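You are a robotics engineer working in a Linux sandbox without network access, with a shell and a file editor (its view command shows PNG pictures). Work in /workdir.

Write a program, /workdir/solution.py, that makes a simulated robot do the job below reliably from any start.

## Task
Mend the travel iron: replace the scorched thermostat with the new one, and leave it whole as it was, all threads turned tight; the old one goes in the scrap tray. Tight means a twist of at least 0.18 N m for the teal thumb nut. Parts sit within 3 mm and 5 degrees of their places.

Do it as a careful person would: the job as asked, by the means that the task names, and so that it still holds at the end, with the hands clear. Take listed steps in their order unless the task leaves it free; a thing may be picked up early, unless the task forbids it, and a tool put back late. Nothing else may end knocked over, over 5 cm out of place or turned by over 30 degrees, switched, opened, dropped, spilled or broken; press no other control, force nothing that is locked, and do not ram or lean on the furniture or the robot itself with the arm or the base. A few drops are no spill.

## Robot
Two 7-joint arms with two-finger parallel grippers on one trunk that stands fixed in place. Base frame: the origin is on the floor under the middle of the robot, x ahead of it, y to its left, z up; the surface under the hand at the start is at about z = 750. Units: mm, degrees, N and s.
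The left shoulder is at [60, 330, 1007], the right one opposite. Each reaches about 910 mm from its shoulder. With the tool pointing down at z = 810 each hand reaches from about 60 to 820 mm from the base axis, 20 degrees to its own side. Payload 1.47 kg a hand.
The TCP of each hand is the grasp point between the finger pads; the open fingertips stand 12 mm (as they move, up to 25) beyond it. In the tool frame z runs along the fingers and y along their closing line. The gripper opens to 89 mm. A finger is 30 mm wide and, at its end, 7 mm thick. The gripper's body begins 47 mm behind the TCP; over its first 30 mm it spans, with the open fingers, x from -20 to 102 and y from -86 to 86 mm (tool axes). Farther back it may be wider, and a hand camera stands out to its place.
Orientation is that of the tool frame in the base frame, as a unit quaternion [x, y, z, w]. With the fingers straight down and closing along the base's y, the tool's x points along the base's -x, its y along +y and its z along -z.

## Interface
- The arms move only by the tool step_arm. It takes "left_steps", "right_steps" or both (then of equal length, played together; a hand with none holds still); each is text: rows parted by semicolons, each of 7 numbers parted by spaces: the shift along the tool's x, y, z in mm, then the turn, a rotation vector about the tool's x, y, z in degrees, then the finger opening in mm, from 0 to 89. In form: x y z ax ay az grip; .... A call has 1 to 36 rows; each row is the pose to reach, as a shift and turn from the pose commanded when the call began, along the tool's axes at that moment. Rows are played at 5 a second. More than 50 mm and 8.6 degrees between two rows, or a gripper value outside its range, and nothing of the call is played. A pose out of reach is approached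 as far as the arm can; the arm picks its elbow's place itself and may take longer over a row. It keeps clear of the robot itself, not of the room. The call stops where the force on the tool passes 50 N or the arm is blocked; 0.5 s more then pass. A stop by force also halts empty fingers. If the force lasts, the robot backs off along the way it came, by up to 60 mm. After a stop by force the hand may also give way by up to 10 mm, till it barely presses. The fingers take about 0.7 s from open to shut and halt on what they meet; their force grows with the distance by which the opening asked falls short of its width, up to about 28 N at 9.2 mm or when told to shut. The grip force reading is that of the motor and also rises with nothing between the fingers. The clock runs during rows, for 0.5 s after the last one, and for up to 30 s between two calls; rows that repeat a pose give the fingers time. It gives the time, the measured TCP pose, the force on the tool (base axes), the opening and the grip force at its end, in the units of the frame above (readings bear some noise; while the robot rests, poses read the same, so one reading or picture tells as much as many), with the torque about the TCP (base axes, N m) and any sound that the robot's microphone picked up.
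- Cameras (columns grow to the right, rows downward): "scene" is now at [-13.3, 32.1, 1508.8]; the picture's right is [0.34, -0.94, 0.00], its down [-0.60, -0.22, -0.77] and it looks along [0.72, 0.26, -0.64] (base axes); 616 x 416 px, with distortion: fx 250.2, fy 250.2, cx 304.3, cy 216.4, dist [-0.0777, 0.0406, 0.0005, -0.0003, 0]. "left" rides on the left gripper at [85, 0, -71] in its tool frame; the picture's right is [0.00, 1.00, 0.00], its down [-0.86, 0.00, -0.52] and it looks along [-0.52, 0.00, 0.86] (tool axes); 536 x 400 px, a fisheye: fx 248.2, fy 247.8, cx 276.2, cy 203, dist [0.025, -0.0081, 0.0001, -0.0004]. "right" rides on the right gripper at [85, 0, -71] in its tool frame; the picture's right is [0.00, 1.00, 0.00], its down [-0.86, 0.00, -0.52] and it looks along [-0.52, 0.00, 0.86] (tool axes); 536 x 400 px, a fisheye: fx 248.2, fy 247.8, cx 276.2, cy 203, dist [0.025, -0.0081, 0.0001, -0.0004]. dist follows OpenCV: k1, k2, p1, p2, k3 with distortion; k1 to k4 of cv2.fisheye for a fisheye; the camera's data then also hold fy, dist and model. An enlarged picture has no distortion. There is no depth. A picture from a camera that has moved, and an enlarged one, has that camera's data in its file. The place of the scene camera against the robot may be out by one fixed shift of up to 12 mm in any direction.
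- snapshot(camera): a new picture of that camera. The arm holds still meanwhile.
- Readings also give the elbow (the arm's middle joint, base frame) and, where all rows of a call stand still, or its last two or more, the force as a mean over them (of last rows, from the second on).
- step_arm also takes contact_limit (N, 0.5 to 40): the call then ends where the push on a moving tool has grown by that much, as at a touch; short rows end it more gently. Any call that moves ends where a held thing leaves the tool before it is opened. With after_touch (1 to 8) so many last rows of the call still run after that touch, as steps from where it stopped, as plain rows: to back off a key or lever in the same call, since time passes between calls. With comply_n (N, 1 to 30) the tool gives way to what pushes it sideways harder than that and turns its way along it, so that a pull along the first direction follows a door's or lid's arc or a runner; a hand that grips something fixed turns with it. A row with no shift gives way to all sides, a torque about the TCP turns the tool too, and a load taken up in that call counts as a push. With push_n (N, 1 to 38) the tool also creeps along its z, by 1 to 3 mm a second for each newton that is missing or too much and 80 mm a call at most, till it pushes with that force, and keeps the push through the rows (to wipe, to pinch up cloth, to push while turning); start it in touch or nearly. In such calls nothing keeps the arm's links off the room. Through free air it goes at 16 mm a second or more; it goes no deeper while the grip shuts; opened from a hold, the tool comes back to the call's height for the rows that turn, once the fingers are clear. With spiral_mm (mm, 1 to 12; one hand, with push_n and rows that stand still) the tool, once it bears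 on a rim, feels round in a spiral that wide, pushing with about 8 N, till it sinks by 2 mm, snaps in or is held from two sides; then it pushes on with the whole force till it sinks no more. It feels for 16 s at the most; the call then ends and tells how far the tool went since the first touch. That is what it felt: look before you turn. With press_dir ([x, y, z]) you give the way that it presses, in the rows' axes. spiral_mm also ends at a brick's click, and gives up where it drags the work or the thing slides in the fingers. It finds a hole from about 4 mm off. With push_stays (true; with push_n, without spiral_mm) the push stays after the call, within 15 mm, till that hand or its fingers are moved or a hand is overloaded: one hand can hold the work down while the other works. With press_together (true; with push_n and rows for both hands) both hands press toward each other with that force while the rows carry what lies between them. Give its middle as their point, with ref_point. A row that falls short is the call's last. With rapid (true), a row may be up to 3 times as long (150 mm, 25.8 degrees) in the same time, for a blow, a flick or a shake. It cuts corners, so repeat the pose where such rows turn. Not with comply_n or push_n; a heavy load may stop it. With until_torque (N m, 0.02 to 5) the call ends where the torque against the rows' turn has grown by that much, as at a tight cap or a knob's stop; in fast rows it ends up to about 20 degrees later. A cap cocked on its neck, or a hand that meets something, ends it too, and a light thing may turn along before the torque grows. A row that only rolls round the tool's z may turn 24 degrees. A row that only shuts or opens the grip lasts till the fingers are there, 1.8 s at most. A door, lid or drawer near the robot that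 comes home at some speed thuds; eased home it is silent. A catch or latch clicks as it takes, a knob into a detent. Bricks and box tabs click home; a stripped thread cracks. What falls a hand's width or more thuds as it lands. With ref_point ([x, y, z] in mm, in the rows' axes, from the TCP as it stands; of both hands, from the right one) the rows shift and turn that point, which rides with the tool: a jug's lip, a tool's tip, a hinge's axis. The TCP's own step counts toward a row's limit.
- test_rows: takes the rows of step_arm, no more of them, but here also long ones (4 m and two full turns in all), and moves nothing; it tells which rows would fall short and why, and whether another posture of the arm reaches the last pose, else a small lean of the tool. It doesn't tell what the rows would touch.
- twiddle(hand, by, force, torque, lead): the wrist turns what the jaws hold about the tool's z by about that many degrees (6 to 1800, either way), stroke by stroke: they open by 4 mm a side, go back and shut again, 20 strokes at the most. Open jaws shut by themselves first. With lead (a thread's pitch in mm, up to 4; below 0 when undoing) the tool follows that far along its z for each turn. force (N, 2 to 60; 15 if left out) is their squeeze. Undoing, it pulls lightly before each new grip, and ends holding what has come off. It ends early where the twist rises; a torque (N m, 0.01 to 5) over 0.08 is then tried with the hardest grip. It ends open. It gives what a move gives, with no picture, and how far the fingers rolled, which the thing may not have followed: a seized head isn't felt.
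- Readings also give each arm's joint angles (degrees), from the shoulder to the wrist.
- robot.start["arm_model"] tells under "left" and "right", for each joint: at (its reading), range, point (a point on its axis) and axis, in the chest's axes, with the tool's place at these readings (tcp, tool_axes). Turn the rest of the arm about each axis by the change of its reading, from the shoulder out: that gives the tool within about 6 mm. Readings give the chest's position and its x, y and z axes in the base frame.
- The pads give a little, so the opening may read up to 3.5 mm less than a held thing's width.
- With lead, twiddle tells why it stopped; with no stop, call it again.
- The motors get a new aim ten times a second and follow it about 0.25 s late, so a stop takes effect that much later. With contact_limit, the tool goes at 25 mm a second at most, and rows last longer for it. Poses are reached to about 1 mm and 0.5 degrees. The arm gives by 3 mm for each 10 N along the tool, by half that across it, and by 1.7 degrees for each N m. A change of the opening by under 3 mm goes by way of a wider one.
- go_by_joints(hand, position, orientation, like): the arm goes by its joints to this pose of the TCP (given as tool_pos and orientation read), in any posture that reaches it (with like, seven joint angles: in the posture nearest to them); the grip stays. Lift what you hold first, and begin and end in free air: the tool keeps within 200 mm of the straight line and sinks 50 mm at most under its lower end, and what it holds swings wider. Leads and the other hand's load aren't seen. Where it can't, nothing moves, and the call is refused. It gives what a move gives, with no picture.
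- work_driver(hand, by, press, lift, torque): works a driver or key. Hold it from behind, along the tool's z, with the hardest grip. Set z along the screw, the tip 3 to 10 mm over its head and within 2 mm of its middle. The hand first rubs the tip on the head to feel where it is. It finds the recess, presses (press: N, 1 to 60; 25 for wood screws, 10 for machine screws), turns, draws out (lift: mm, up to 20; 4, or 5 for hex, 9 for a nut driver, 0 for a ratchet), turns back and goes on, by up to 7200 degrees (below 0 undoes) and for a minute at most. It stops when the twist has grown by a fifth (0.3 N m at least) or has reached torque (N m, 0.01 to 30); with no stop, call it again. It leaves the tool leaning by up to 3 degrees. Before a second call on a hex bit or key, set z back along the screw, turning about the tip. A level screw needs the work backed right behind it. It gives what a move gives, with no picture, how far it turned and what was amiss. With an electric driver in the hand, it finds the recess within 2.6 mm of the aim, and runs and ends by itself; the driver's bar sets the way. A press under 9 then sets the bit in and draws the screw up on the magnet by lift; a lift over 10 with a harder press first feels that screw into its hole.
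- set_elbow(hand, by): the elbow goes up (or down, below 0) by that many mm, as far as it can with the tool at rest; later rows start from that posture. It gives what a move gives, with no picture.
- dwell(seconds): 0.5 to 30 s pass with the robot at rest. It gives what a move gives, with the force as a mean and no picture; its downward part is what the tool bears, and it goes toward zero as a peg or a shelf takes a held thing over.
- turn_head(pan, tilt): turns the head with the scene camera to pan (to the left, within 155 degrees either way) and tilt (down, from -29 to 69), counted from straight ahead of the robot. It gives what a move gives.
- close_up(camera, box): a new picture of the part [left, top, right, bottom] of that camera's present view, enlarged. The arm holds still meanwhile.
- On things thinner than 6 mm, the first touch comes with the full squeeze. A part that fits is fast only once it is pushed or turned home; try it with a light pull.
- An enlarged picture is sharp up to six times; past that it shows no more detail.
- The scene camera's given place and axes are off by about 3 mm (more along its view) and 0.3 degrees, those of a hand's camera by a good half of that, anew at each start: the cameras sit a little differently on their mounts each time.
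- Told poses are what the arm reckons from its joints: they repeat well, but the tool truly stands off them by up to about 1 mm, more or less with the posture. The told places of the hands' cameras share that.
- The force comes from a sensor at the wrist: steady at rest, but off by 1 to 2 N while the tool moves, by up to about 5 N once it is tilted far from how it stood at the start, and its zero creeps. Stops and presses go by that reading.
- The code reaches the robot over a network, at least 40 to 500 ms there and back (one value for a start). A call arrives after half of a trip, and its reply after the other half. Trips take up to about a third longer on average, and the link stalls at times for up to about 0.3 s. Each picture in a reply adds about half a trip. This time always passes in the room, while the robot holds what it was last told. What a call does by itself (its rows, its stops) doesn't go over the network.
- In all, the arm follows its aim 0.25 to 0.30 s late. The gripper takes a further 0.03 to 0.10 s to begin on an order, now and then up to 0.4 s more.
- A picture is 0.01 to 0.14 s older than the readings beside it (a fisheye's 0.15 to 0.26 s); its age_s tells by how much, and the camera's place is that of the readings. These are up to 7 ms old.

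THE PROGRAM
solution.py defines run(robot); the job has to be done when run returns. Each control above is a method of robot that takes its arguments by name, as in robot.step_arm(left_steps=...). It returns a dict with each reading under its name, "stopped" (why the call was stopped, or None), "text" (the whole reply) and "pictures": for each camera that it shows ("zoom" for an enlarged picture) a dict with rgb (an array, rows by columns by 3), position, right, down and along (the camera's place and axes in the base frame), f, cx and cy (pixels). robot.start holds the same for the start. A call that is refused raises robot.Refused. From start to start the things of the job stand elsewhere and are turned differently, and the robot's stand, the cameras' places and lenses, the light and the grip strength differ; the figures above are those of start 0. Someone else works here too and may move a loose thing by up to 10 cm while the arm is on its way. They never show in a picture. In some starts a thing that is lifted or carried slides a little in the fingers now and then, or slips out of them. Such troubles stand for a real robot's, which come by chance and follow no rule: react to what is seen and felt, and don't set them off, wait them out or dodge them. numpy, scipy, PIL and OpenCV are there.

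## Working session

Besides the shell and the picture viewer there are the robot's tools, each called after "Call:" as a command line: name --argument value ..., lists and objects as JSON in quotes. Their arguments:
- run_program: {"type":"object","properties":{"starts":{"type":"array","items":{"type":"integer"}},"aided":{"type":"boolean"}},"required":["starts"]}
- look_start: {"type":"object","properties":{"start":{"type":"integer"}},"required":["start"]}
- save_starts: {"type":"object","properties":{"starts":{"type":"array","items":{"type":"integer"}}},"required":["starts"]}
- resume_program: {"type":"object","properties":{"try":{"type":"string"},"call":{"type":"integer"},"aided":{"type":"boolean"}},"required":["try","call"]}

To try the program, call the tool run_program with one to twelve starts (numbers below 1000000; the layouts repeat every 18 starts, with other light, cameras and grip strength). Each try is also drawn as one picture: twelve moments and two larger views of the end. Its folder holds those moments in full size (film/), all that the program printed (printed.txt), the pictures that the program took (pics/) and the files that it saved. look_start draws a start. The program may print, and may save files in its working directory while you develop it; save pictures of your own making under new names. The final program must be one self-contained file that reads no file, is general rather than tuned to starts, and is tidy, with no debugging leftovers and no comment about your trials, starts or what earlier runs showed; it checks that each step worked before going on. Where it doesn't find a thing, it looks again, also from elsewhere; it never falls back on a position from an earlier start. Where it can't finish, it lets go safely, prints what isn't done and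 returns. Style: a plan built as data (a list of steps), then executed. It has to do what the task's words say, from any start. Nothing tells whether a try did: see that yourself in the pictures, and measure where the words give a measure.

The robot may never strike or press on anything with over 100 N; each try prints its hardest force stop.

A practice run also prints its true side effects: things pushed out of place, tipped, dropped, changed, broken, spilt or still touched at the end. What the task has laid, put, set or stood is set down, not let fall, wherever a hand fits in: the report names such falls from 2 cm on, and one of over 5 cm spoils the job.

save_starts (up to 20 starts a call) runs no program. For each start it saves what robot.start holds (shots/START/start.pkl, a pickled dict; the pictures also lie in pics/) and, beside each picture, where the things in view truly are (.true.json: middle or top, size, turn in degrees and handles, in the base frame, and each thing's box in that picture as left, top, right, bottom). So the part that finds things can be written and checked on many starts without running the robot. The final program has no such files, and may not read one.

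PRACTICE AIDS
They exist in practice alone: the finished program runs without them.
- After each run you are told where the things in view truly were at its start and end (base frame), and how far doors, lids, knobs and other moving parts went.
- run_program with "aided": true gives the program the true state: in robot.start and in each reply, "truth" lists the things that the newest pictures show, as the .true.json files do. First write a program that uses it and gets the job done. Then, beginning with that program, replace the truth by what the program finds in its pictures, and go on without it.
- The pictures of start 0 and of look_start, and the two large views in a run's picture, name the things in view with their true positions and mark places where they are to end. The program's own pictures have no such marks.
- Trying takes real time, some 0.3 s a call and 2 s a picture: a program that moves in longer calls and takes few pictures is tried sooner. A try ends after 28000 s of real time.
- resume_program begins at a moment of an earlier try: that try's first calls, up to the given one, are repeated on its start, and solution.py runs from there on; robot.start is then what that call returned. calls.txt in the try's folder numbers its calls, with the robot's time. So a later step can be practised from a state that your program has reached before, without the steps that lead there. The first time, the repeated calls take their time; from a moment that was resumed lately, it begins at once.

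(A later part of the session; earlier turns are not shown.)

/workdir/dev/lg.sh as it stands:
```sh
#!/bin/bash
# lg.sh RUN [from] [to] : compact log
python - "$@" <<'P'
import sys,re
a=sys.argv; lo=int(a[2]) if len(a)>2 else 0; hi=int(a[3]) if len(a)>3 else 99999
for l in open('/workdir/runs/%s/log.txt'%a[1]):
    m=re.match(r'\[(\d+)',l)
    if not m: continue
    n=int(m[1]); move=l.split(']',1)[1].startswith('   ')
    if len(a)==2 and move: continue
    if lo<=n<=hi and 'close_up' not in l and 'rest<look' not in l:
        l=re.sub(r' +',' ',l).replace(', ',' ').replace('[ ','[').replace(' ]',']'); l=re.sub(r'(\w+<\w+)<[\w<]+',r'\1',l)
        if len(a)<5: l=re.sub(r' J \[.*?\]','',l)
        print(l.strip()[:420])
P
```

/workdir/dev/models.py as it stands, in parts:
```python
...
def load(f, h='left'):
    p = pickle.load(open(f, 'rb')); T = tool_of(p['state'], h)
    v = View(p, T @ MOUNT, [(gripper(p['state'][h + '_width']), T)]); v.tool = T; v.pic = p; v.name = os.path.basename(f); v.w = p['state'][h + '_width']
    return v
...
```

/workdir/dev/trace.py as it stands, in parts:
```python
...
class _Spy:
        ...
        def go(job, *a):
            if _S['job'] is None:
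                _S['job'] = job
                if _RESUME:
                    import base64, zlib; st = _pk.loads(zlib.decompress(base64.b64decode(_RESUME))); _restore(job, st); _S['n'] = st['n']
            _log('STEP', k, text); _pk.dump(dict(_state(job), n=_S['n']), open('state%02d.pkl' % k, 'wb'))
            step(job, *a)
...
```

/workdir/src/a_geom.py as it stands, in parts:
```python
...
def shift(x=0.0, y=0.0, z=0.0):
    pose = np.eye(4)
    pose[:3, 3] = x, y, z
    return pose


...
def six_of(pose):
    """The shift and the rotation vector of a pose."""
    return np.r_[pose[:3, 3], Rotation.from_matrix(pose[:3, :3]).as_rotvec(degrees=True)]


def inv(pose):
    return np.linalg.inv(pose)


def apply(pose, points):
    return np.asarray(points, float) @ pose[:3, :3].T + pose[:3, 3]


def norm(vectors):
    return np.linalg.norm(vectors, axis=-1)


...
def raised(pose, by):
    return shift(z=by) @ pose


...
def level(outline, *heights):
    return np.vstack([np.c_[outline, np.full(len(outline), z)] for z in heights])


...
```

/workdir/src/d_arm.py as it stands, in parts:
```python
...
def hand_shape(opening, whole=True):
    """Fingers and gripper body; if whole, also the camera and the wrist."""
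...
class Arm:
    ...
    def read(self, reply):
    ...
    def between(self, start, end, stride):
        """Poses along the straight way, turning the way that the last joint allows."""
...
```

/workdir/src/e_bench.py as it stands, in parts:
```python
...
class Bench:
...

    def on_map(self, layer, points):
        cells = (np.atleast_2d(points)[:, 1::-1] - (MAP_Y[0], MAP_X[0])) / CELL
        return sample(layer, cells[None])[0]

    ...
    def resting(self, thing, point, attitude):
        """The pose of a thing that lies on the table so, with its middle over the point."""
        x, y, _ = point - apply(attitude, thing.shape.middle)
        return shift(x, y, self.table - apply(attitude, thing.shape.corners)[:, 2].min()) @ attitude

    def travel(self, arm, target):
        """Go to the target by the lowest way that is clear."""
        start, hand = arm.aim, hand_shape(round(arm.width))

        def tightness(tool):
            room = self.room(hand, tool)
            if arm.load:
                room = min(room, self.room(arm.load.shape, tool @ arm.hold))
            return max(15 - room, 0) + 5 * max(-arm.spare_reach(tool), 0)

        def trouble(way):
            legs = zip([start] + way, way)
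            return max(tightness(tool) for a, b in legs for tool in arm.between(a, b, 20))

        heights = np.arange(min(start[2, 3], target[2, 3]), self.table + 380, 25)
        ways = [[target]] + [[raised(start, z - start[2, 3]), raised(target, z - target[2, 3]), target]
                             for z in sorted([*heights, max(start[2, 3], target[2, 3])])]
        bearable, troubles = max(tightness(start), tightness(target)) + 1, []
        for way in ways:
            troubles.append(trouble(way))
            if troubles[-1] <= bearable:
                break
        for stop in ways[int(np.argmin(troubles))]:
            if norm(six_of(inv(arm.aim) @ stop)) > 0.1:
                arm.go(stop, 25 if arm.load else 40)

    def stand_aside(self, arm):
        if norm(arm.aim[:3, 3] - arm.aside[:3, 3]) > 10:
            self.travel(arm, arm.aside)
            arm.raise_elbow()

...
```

View /tmp/m.png

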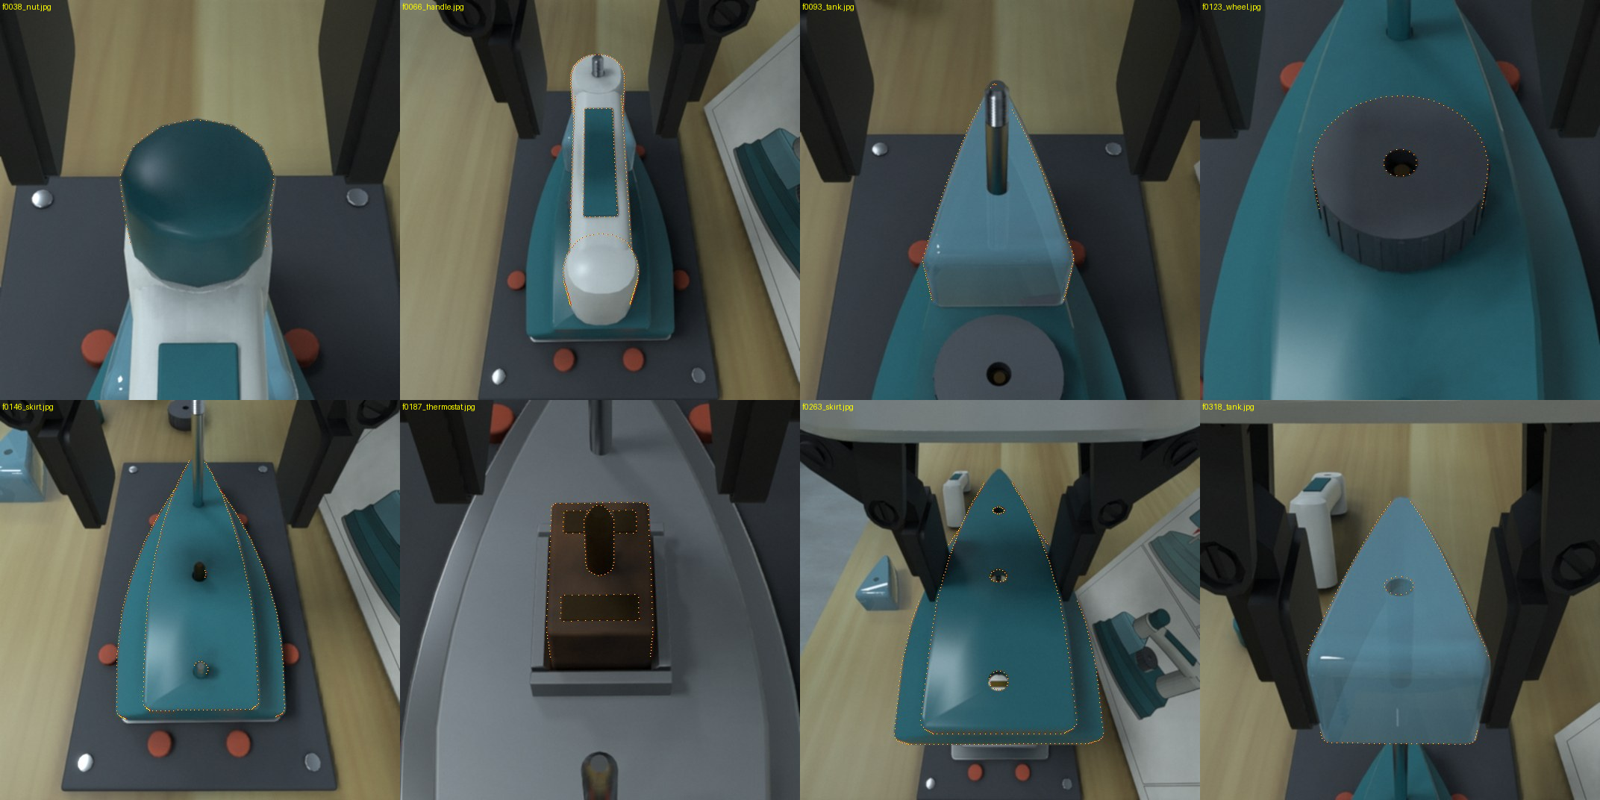

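```bash
cd /workdir && python - <<'P'
import json,glob
for k in range(18):
    t={}
    for f in glob.glob(f'shots/{k}/pics/*.true.json'):
        d=json.load(open(f)); d=d if isinstance(d,list) else d.get('things',d)
        for x in d:
            if 'centre' in x: t[x['name']]=x
    print(k,[(n.split()[-1],t[n]['centre'][:2],t[n]['yaw']) for n in t if n in('iron soleplate','new thermostat') or 'tray' in n])
P
for s in 0 6 17; do echo == $s; dev/lg.sh 012_start$s | awk '/STEP 7/{p=1} p' | grep -E 'LOWER|check_hold|measure_iron' | sed -E 's/track<//; s/mid \[[^]]*\]//; s/moved \[[^]]*\]//' | cut -c1-130 | grep -v 'LOWER.*True' | awk '!seen[$1 $5]++' | head -32; done
```

```text
0 [('thermostat', [461.0, -129.0], 174.0), ('tray', [562.0, -122.0], -2.0), ('soleplate', [643.0, 152.0], -90.0)]
1 [('thermostat', [583.0, 71.0], 122.0)]
2 [('thermostat', [591.0, -13.0], 118.0)]
3 [('thermostat', [657.0, -37.0], 79.0)]
4 [('thermostat', [698.0, -103.0], -28.0), ('tray', [586.0, -123.0], -120.0)]
5 [('thermostat', [426.0, 11.0], 41.0), ('tray', [529.0, -90.0], 99.0), ('soleplate', [593.0, 202.0], -90.0)]
6 [('thermostat', [624.0, -52.0], 168.0), ('soleplate', [643.0, 102.0], -90.0)]
7 [('thermostat', [618.0, 34.0], -56.0), ('soleplate', [593.0, 202.0], -90.0)]
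8 [('thermostat', [665.0, -35.0], 41.0)]
9 [('thermostat', [552.0, -85.0], 171.0)]
10 [('thermostat', [435.0, -146.0], -148.0), ('tray', [484.0, -244.0], -93.0), ('soleplate', [543.0, 52.0], -90.0)]
11 [('thermostat', [520.0, 47.0], -131.0)]
12 [('thermostat', [655.0, -86.0], 107.0), ('tray', [578.0, -189.0], -129.0)]
13 [('thermostat', [518.0, -227.0], 135.0), ('tray', [559.0, -22.0], 50.0), ('soleplate', [693.0, 52.0], -90.0)]
14 [('thermostat', [516.0, -154.0], 113.0), ('soleplate', [543.0, 202.0], -90.0), ('tray', [663.0, -50.0], -90.0)]
15 [('thermostat', [543.0, -115.0], -48.0), ('soleplate', [543.0, 52.0], -90.0)]
16 [('thermostat', [667.0, -65.0], 113.0), ('tray', [536.0, -33.0], -16.0), ('soleplate', [693.0, 102.0], -90.0)]
17 [('thermostat', [655.0, 124.0], 55.0), ('tray', [430.0, -183.0], 139.0), ('soleplate', [543.0, 102.0], -90.0)]
== 0
[248 502] FIT check_hold thermostat q 1.00  yaw 174.0 tilt 0.3  ERR [-0.21 0.18 0.91] yaw 174.0 tilt 0
[251 506] FIT check_hold thermostat q 1.00  yaw 90.8 tilt 0.1  ERR [-0.65 0.19 0.99] yaw 91.0 tilt 0
[260 518] FIT measure_iron iron q 0.95  yaw 90.7 tilt 0.0  ERR [-0.11 1.14 0.73] yaw -89.0 tilt 0
[271 535] FIT check_hold skirt q 0.86  yaw 90.3 tilt 0.2  ERR [-0.1 0.03 0.79] yaw -90.0 tilt 0
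[276 542] FIT check_hold skirt q 0.85  yaw 90.7 tilt 0.4  ERR [0.02 0.76 0.44] yaw -90.0 tilt 0
[286 557] FIT measure_iron iron q 0.91  yaw 90.7 tilt 0.0  ERR [-0.14 0.14 0.73] yaw -89.0 tilt 0
[297 573] FIT check_hold wheel q 1.00  yaw 90.1 tilt 0.1  ERR [-0.15 0.61 0.32] yaw 2.0 tilt 0
[302 581] FIT check_hold wheel q 0.97  yaw 90.6 tilt 0.2  ERR [-0.42 1.49 0.47] yaw 2.0 tilt 0
[311 591] FIT measure_iron iron q 0.88  yaw 90.7 tilt 0.0  ERR [-0.02 0.32 0.73] yaw -89.0 tilt 0
[326 611] FIT check_hold tank q 0.98  yaw 89.5 tilt 1.8  ERR [-0.76 1.55 1.41] yaw -90.0 tilt 0
[331 616] FIT check_hold tank q 0.95  yaw 90.4 tilt 0.3  ERR [-0.51 1.2 1.13] yaw -89.0 tilt 2
[336 620] FIT check_hold tank q 0.96  yaw 90.9 tilt 0.3  ERR [-0.81 1.4 1.42] yaw -88.0 tilt 2
[339 623] FIT check_hold tank q 0.97  yaw 90.9 tilt 0.5  ERR [-0.04 1.15 1.37] yaw -88.0 tilt 2
[342 625] FIT check_hold tank q 0.97  yaw 91.0 tilt 1.6  ERR [-0.39 0.84 1.75] yaw -88.0 tilt 1
[346 628] FIT check_hold tank q 0.97  yaw 91.1 tilt 0.3  ERR [-0.79 0.94 1.39] yaw -88.0 tilt 2
[350 632] FIT check_hold tank q 1.00  yaw 91.6 tilt 0.7  ERR [-0.01 0.38 1.8] yaw -88.0 tilt 1
[354 635] FIT check_hold tank q 0.99  yaw 90.8 tilt 0.0  ERR [-0.17 0.36 1.55] yaw -89.0 tilt 1
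[358 638] FIT check_hold tank q 0.99  yaw 90.9 tilt 0.2  ERR [-0.27 0.19 1.74] yaw -89.0 tilt 1
[366 651] FIT measure_iron iron q 0.88  yaw 90.9 tilt 0.0  ERR [0.32 0.44 0.73] yaw -89.0 tilt 0
[377 666] FIT check_hold handle q 0.90  yaw 90.1 tilt 16.5  ERR [0.01 0.45 0.76] yaw -90.0 tilt 17
[382 672] FIT check_hold handle q 0.93  yaw 91.1 tilt 0.1  ERR [-0.18 1.07 0.66] yaw -89.0 tilt 0
[391 684] FIT measure_iron iron q 0.88  yaw 91.0 tilt 0.0  ERR [0.24 1.43 0.73] yaw -89.0 tilt 0
[402 700] FIT check_hold nut q 1.00  yaw 90.1 tilt 1.7  ERR [-0.29 0.57 -0.06] yaw 88.0 tilt 0
[407 706] FIT check_hold nut q 1.00  yaw 91.0 tilt 0.5  ERR [-0.15 1.45 0.09] yaw 89.0 tilt 2
[423 909] FIT measure_iron iron q 0.90  yaw 91.5 tilt 0.0  ERR [-0.38 0.56 0.73] yaw -89.0 tilt 0
== 6
[230 562] FIT check_hold thermostat q 1.00  yaw 167.9 tilt 0.1  ERR [0.37 0.64 -0.61] yaw 168.0 tilt 0
[234 568] FIT check_hold thermostat q 1.00  yaw 90.8 tilt 0.3  ERR [-0.49 0.65 0.1] yaw 91.0 tilt 0
[247 587] FIT measure_iron iron q 0.96  yaw 90.6 tilt 0.0  ERR [0.06 0.77 -0.57] yaw -90.0 tilt 0
[258 608] FIT check_hold skirt q 0.91  yaw 89.8 tilt 0.3  ERR [-0.1 0.43 -1.28] yaw -90.0 tilt 0
[263 617] FIT check_hold skirt q 0.85  yaw 90.5 tilt 0.6  ERR [0.22 0.4 -0.51] yaw -90.0 tilt 0
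[268 625] FIT check_hold skirt q 0.88  yaw 90.2 tilt 3.2  ERR [-0.11 0.97 -1.13] yaw -90.0 tilt 3
[268 625] LOWER skirt False off [2.42 0.17 64.38 0.05 -3.16 -0.32] F [0. -0.2 -0.9]
[275 638] FIT measure_iron iron q 0.89  yaw 90.4 tilt 0.0  ERR [0.26 0.21 -0.57] yaw -90.0 tilt 0
[286 658] FIT check_hold wheel q 1.00  yaw 90.1 tilt 0.1  ERR [0.01 1.05 -1.52] yaw -90.0 tilt 0
[291 666] FIT check_hold wheel q 0.99  yaw 90.3 tilt 0.1  ERR [0.14 0.86 -0.89] yaw -90.0 tilt 0
[300 680] FIT measure_iron iron q 0.86  yaw 90.5 tilt 0.0  ERR [0.29 0.25 -0.57] yaw -90.0 tilt 0
[313 702] FIT check_hold tank q 1.00  yaw 90.3 tilt 0.6  ERR [-0.39 0.61 0.99] yaw -90.0 tilt 0
[318 709] FIT check_hold tank q 0.99  yaw 90.3 tilt 0.1  ERR [0.05 1.03 0.31] yaw -90.0 tilt 1
[330 730] FIT measure_iron iron q 0.88  yaw 90.4 tilt 0.0  ERR [0.36 -0. -0.57] yaw -90.0 tilt 0
[341 752] FIT check_hold handle q 0.90  yaw 89.9 tilt 16.7  ERR [-0.76 1.3 -1.21] yaw -90.0 tilt 17
[346 761] FIT check_hold handle q 0.90  yaw 90.1 tilt 0.2  ERR [0.14 1.14 -0.64] yaw -90.0 tilt 0
[353 770] FIT check_hold handle q 0.91  yaw 90.2 tilt 0.3  ERR [-0.12 1.39 -0.74] yaw -90.0 tilt 0
[353 770] LOWER handle False off [0.66 -0.57 28.61 0.06 -0.31 -0.25] F [0.2 -0.3 -0.2]
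[356 774] FIT check_hold handle q 0.91  yaw 90.2 tilt 0.2  ERR [-0.32 1.01 -0.34] yaw -90.0 tilt 0
[356 774] LOWER handle False off [0.2 -0.37 27.88 0.06 -0.17 -0.26] F [0.1 -0.6 -1.]
[364 786] FIT measure_iron iron q 0.91  yaw 90.2 tilt 0.0  ERR [0.34 1.2 -0.57] yaw -90.0 tilt 0
[377 808] FIT check_hold nut q 1.00  yaw 90.1 tilt 1.5  ERR [-0.2 1.24 -1.69] yaw 88.0 tilt 0
[382 816] FIT check_hold nut q 1.00  yaw 89.9 tilt 0.5  ERR [0.32 1. -1.88] yaw 88.0 tilt 2
[398 1022] FIT measure_iron iron q 0.86  yaw 91.0 tilt 0.0  ERR [0.06 1.43 -0.57] yaw -89.0 tilt 0
== 17
[215 515] FIT check_hold thermostat q 0.98  yaw 55.1 tilt 2.7  ERR [0.26 0.49 -0.78] yaw 55.0 tilt 0
[220 522] FIT check_hold thermostat q 0.98  yaw 45.3 tilt 0.1  ERR [-0.93 -0.53 -0.58] yaw 46.0 tilt 3
[240 554] FIT check_hold thermostat q 1.00  yaw 45.5 tilt 0.4  ERR [-0.27 0.56 -1.08] yaw 46.0 tilt 0
[243 558] FIT check_hold thermostat q 1.00  yaw 90.5 tilt 0.7  ERR [-0.63 0.3 -1.16] yaw 91.0 tilt 1
[256 576] FIT measure_iron iron q 0.92  yaw 90.8 tilt 0.0  ERR [-0.09 0.75 -1.02] yaw -89.0 tilt 0
[267 596] FIT check_hold skirt q 0.85  yaw 89.5 tilt 0.3  ERR [-0.74 -0.44 -1.38] yaw -90.0 tilt 0
[272 606] FIT check_hold skirt q 0.86  yaw 91.1 tilt 0.3  ERR [-0.74 0.32 -1.79] yaw -89.0 tilt 0
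[282 624] FIT measure_iron iron q 0.92  yaw 91.2 tilt 0.0  ERR [0.14 0.42 -1.02] yaw -89.0 tilt 0
[293 643] FIT check_hold wheel q 1.00  yaw 89.8 tilt 0.1  ERR [-0.7 0.12 -1.] yaw -90.0 tilt 0
[298 651] FIT check_hold wheel q 0.99  yaw 91.0 tilt 0.3  ERR [-0.8 0.13 -1.48] yaw -89.0 tilt 0
[307 664] FIT measure_iron iron q 0.93  yaw 91.1 tilt 0.0  ERR [-0.09 0.03 -1.02] yaw -89.0 tilt 0
[334 705] FIT check_hold tank q 0.96  yaw 86.3 tilt 2.0  ERR [-0.91 0.18 0.1] yaw -93.0 tilt 0
[338 712] FIT check_hold tank q 1.00  yaw 92.0 tilt 1.4  ERR [-0.03 0.37 -0.47] yaw -88.0 tilt 2
[348 728] FIT measure_iron iron q 0.92  yaw 91.1 tilt 0.0  ERR [0.03 -0.07 -1.02] yaw -89.0 tilt 0
[359 747] FIT check_hold handle q 0.92  yaw 90.0 tilt 16.6  ERR [-0.77 -0.11 -1.] yaw -90.0 tilt 17
[364 756] FIT check_hold handle q 0.95  yaw 90.9 tilt 2.8  ERR [-0.4 0.74 -1.19] yaw -89.0 tilt 3
[375 772] FIT measure_iron iron q 0.92  yaw 91.2 tilt 0.0  ERR [-0.25 0.39 -1.02] yaw -89.0 tilt 0
[386 790] FIT check_hold nut q 1.00  yaw 89.9 tilt 1.2  ERR [-0.92 0.4 -1.55] yaw 85.0 tilt 0
[391 798] FIT check_hold nut q 1.00  yaw 91.0 tilt 0.6  ERR [0.11 0.21 -1.9] yaw 86.0 tilt 1
[407 1002] FIT measure_iron iron q 0.86  yaw 91.1 tilt 0.0  ERR [-0.32 1.04 -1.02] yaw -89.0 tilt 0
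```

```bash
cd /workdir && python - <<'P'
import re
p='src/e_bench.py'; s=open(p).read()
a=s.index('    def travel(self'); b=s.index('    def stand_aside')
s=s[:a]+'''    def travel(self, arm, target):
        """Go straight up or down, across, and straight to the target; across at the lowest clear level."""
        start, hand = arm.aim, hand_shape(round(arm.width))

        def room(tool):
            carried = [(hand, tool)] + ([(arm.load.shape, tool @ arm.hold)] if arm.load else [])
            return min(min(self.room(shape, pose), self.altitude(shape, pose)) for shape, pose in carried)

        def risk(a, b, needed, wished):
            tools = arm.between(a, b, 15)
            least, spare = min(map(room, tools)), min(map(arm.spare_reach, tools))
            return 20 * max(needed - least, 0) + max(wished - least, 0) + 5 * max(-spare, 0)

        needed = [min(room(end), 9) - 1 for end in (start, target)]
        low, high = sorted([start[2, 3], target[2, 3]])
        options = []
        for z in sorted([high, *np.arange(low, self.table + 380, 12)]):
            a, b = raised(start, z - start[2, 3]), raised(target, z - target[2, 3])
            far = norm(six_of(inv(a) @ b)) > 20
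            options.append((risk(start, a, needed[0], 0) + risk(b, target, needed[1], 0)
                            + risk(a, b, 8 if far else min(needed), 20 * far), a, b))
            if options[-1][0] == 0:
                break
        for stop in (*min(options, key=lambda option: option[0])[1:], target):
            if norm(six_of(inv(arm.aim) @ stop)) > 0.1:
                arm.go(stop, 25 if arm.load else 40)

'''+s[b:]
s=s.replace('''    def on_map(self''','''    def altitude(self, shape, pose):
        return apply(pose, shape.corners)[:, 2].min() - self.table

    def on_map(self''')
s=s.replace('''        return shift(x, y, self.table - apply(attitude, thing.shape.corners)[:, 2].min()) @ attitude''','''        return shift(x, y, -self.altitude(thing.shape, attitude)) @ attitude''')
open(p,'w').write(s)
P
grep -n "twiddle" runs/012_start0/log.txt | cut -c1-600 | sed -E 's/J \[[^]]*\]//' | sed -n '1,4p;8,12p'
```

```text
60:[42 122]   twiddle<unscrew<pick<bring l [642.6, 183.7, 888.0] yaw -29.5 lean 0.3 F [-0.2, 0.1, 0.2] M [-0.02, -0.04, 0.0] w 39.3 g 0.1  {'by': -1800, 'force': 30, 'lead': -1.0, 'torque': 0.6}  ['fingers rolled: -960.0', 'strokes: 6']
61:[43 184]   twiddle<unscrew<pick<bring l [642.2, 183.5, 890.1] yaw -29.7 lean 0.5 F [0.0, 0.1, 0.3] M [-0.02, 0.01, -0.02] w 40.5 g 0.1  {'by': -1800, 'force': 30, 'lead': -1.0, 'torque': 0.6}  ['fingers rolled: -720.0', 'strokes: 5']
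62:[44 229]   twiddle<unscrew<pick<bring l [642.7, 183.4, 897.5] yaw -29.5 lean 0.7 F [-0.1, -0.2, -0.2] M [0.03, -0.02, -0.01] w 26.7 g 27.6  {'by': -1800, 'force': 30, 'lead': -1.0, 'torque': 0.6} STOP ['fingers rolled: -540.0', 'strokes: 4', 'stopped: it has come off its thread and is still held']
565:[411 739]   twiddle<screw<insert<bring l [642.4, 184.7, 890.1] yaw 91.0 lean 2.4 F [-0.5, 0.2, 0.0] M [-0.04, -0.06, -0.02] w 39.3 g 0.1  {'by': 360, 'force': 30, 'lead': 1.0, 'torque': 0.3}  ['fingers rolled: 360.0', 'strokes: 4']
569:[415 860]   twiddle<screw<insert<bring l [642.1, 182.1, 889.5] yaw 90.3 lean 2.3 F [-0.5, 0.1, -0.1] M [-0.01, -0.06, -0.01] w 38.7 g 0.1  {'by': 360, 'force': 30, 'lead': 1.0, 'torque': 0.3}  ['fingers rolled: 360.0', 'strokes: 4']
570:[416 889]   twiddle<screw<insert<bring l [642.1, 181.8, 888.7] yaw 90.2 lean 2.5 F [-0.1, 0.5, -0.3] M [-0.08, -0.01, -0.01] w 38.7 g 0.0  {'by': 360, 'force': 30, 'lead': 1.0, 'torque': 0.3}  ['fingers rolled: 360.0', 'strokes: 4']
571:[417 903]   twiddle<screw<insert<bring l [642.7, 182.1, 888.7] yaw 66.3 lean 2.6 F [-0.3, 0.3, -0.2] M [-0.06, -0.04, -0.01] w 38.7 g 0.0  {'by': 360, 'force': 30, 'lead': 1.0, 'torque': 0.3} STOP ['fingers rolled: 17.0', 'strokes: 2', 'stopped: the twist at the wrist rose to the torque asked for']
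```

```bash
cd /workdir && for s in 0 6 17; do grep -E "twiddle<screw|lower<ease_in" runs/012_start$s/log.txt | tail -9 | sed -E 's/J \[[^]]*\]//; s/<[a-z<_]+//; s/\{[^}]*\}//; s/F \[.*\] w/w/' | cut -c1-200; echo; done
```

```text
[385 678]   feel l [643.7, 133.1, 862.7] yaw 91.1 lean 0.5 w 24.9 g 27.9   STOP 
[410 710]   feel l [642.6, 183.9, 890.7] yaw 91.0 lean 1.9 w 26.7 g 27.3   STOP 
[411 739]   twiddle l [642.4, 184.7, 890.1] yaw 91.0 lean 2.4 w 39.3 g 0.1    ['fingers rolled: 360.0', 'strokes: 4']
[412 769]   twiddle l [641.5, 182.6, 891.0] yaw 90.8 lean 2.2 w 39.9 g 0.1    ['fingers rolled: 360.0', 'strokes: 4']
[413 799]   twiddle l [642.2, 183.7, 890.3] yaw 90.3 lean 2.2 w 38.7 g 0.0    ['fingers rolled: 360.0', 'strokes: 4']
[414 830]   twiddle l [640.8, 183.2, 889.3] yaw 90.2 lean 2.2 w 38.7 g 0.0    ['fingers rolled: 360.0', 'strokes: 4']
[415 860]   twiddle l [642.1, 182.1, 889.5] yaw 90.3 lean 2.3 w 38.7 g 0.1    ['fingers rolled: 360.0', 'strokes: 4']
[416 889]   twiddle l [642.1, 181.8, 888.7] yaw 90.2 lean 2.5 w 38.7 g 0.0    ['fingers rolled: 360.0', 'strokes: 4']
[417 903]   twiddle l [642.7, 182.1, 888.7] yaw 66.3 lean 2.6 w 38.7 g 0.0   STOP ['fingers rolled: 17.0', 'strokes: 2', 'stopped: the twist at the wrist rose to the torque asked for']

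[358 779]   feel l [643.3, 83.3, 862.0] yaw 90.2 lean 0.4 w 24.7 g 27.8   STOP 
[385 822]   feel l [643.0, 134.9, 889.8] yaw 90.2 lean 2.4 w 26.8 g 27.6   STOP 
[386 850]   twiddle l [643.2, 133.6, 888.8] yaw 90.5 lean 2.7 w 40.3 g 0.0    ['fingers rolled: 360.0', 'strokes: 4']
[387 881]   twiddle l [643.0, 133.8, 888.5] yaw 90.3 lean 2.8 w 40.0 g 0.1    ['fingers rolled: 360.0', 'strokes: 4']
[388 911]   twiddle l [642.9, 134.6, 887.9] yaw 90.3 lean 2.9 w 38.7 g 0.0    ['fingers rolled: 360.0', 'strokes: 4']
[389 942]   twiddle l [642.7, 134.5, 887.0] yaw 90.0 lean 2.7 w 38.7 g 0.0    ['fingers rolled: 360.0', 'strokes: 4']
[390 971]   twiddle l [642.9, 133.3, 886.4] yaw 90.1 lean 3.1 w 38.7 g 0.1    ['fingers rolled: 360.0', 'strokes: 4']
[391 1001]   twiddle l [642.2, 134.5, 886.9] yaw 90.3 lean 3.3 w 38.7 g 0.0    ['fingers rolled: 360.0', 'strokes: 4']
[392 1014]   twiddle l [642.7, 134.6, 887.1] yaw 65.4 lean 3.3 w 38.7 g 0.1   STOP ['fingers rolled: 17.0', 'strokes: 2', 'stopped: the twist at the wrist rose to the torque asked for']

[369 765]   feel l [543.0, 83.4, 862.6] yaw 91.4 lean 3.1 w 24.9 g 28.1   STOP 
[394 803]   feel l [542.4, 133.5, 888.8] yaw 91.0 lean 1.9 w 26.4 g 27.2   STOP 
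[395 832]   twiddle l [542.4, 132.9, 887.9] yaw 90.7 lean 2.1 w 40.0 g 0.2    ['fingers rolled: 360.0', 'strokes: 4']
[396 862]   twiddle l [542.4, 132.9, 887.1] yaw 90.5 lean 2.0 w 40.0 g 0.1    ['fingers rolled: 360.0', 'strokes: 4']
[397 891]   twiddle l [542.7, 133.1, 888.1] yaw 90.4 lean 2.6 w 38.7 g 0.2    ['fingers rolled: 360.0', 'strokes: 4']
[398 921]   twiddle l [542.3, 133.3, 887.6] yaw 90.2 lean 2.7 w 38.7 g 0.1    ['fingers rolled: 360.0', 'strokes: 4']
[399 951]   twiddle l [542.5, 133.4, 886.8] yaw 90.1 lean 2.7 w 38.7 g 0.1    ['fingers rolled: 360.0', 'strokes: 4']
[400 982]   twiddle l [542.3, 132.9, 887.3] yaw 90.0 lean 2.8 w 38.7 g 0.2    ['fingers rolled: 360.0', 'strokes: 4']
[401 995]   twiddle l [542.0, 133.5, 887.3] yaw 66.2 lean 2.2 w 38.7 g 0.0   STOP ['fingers rolled: 7.0', 'strokes: 2', 'stopped: the twist at the wrist rose to the torque asked for']
```

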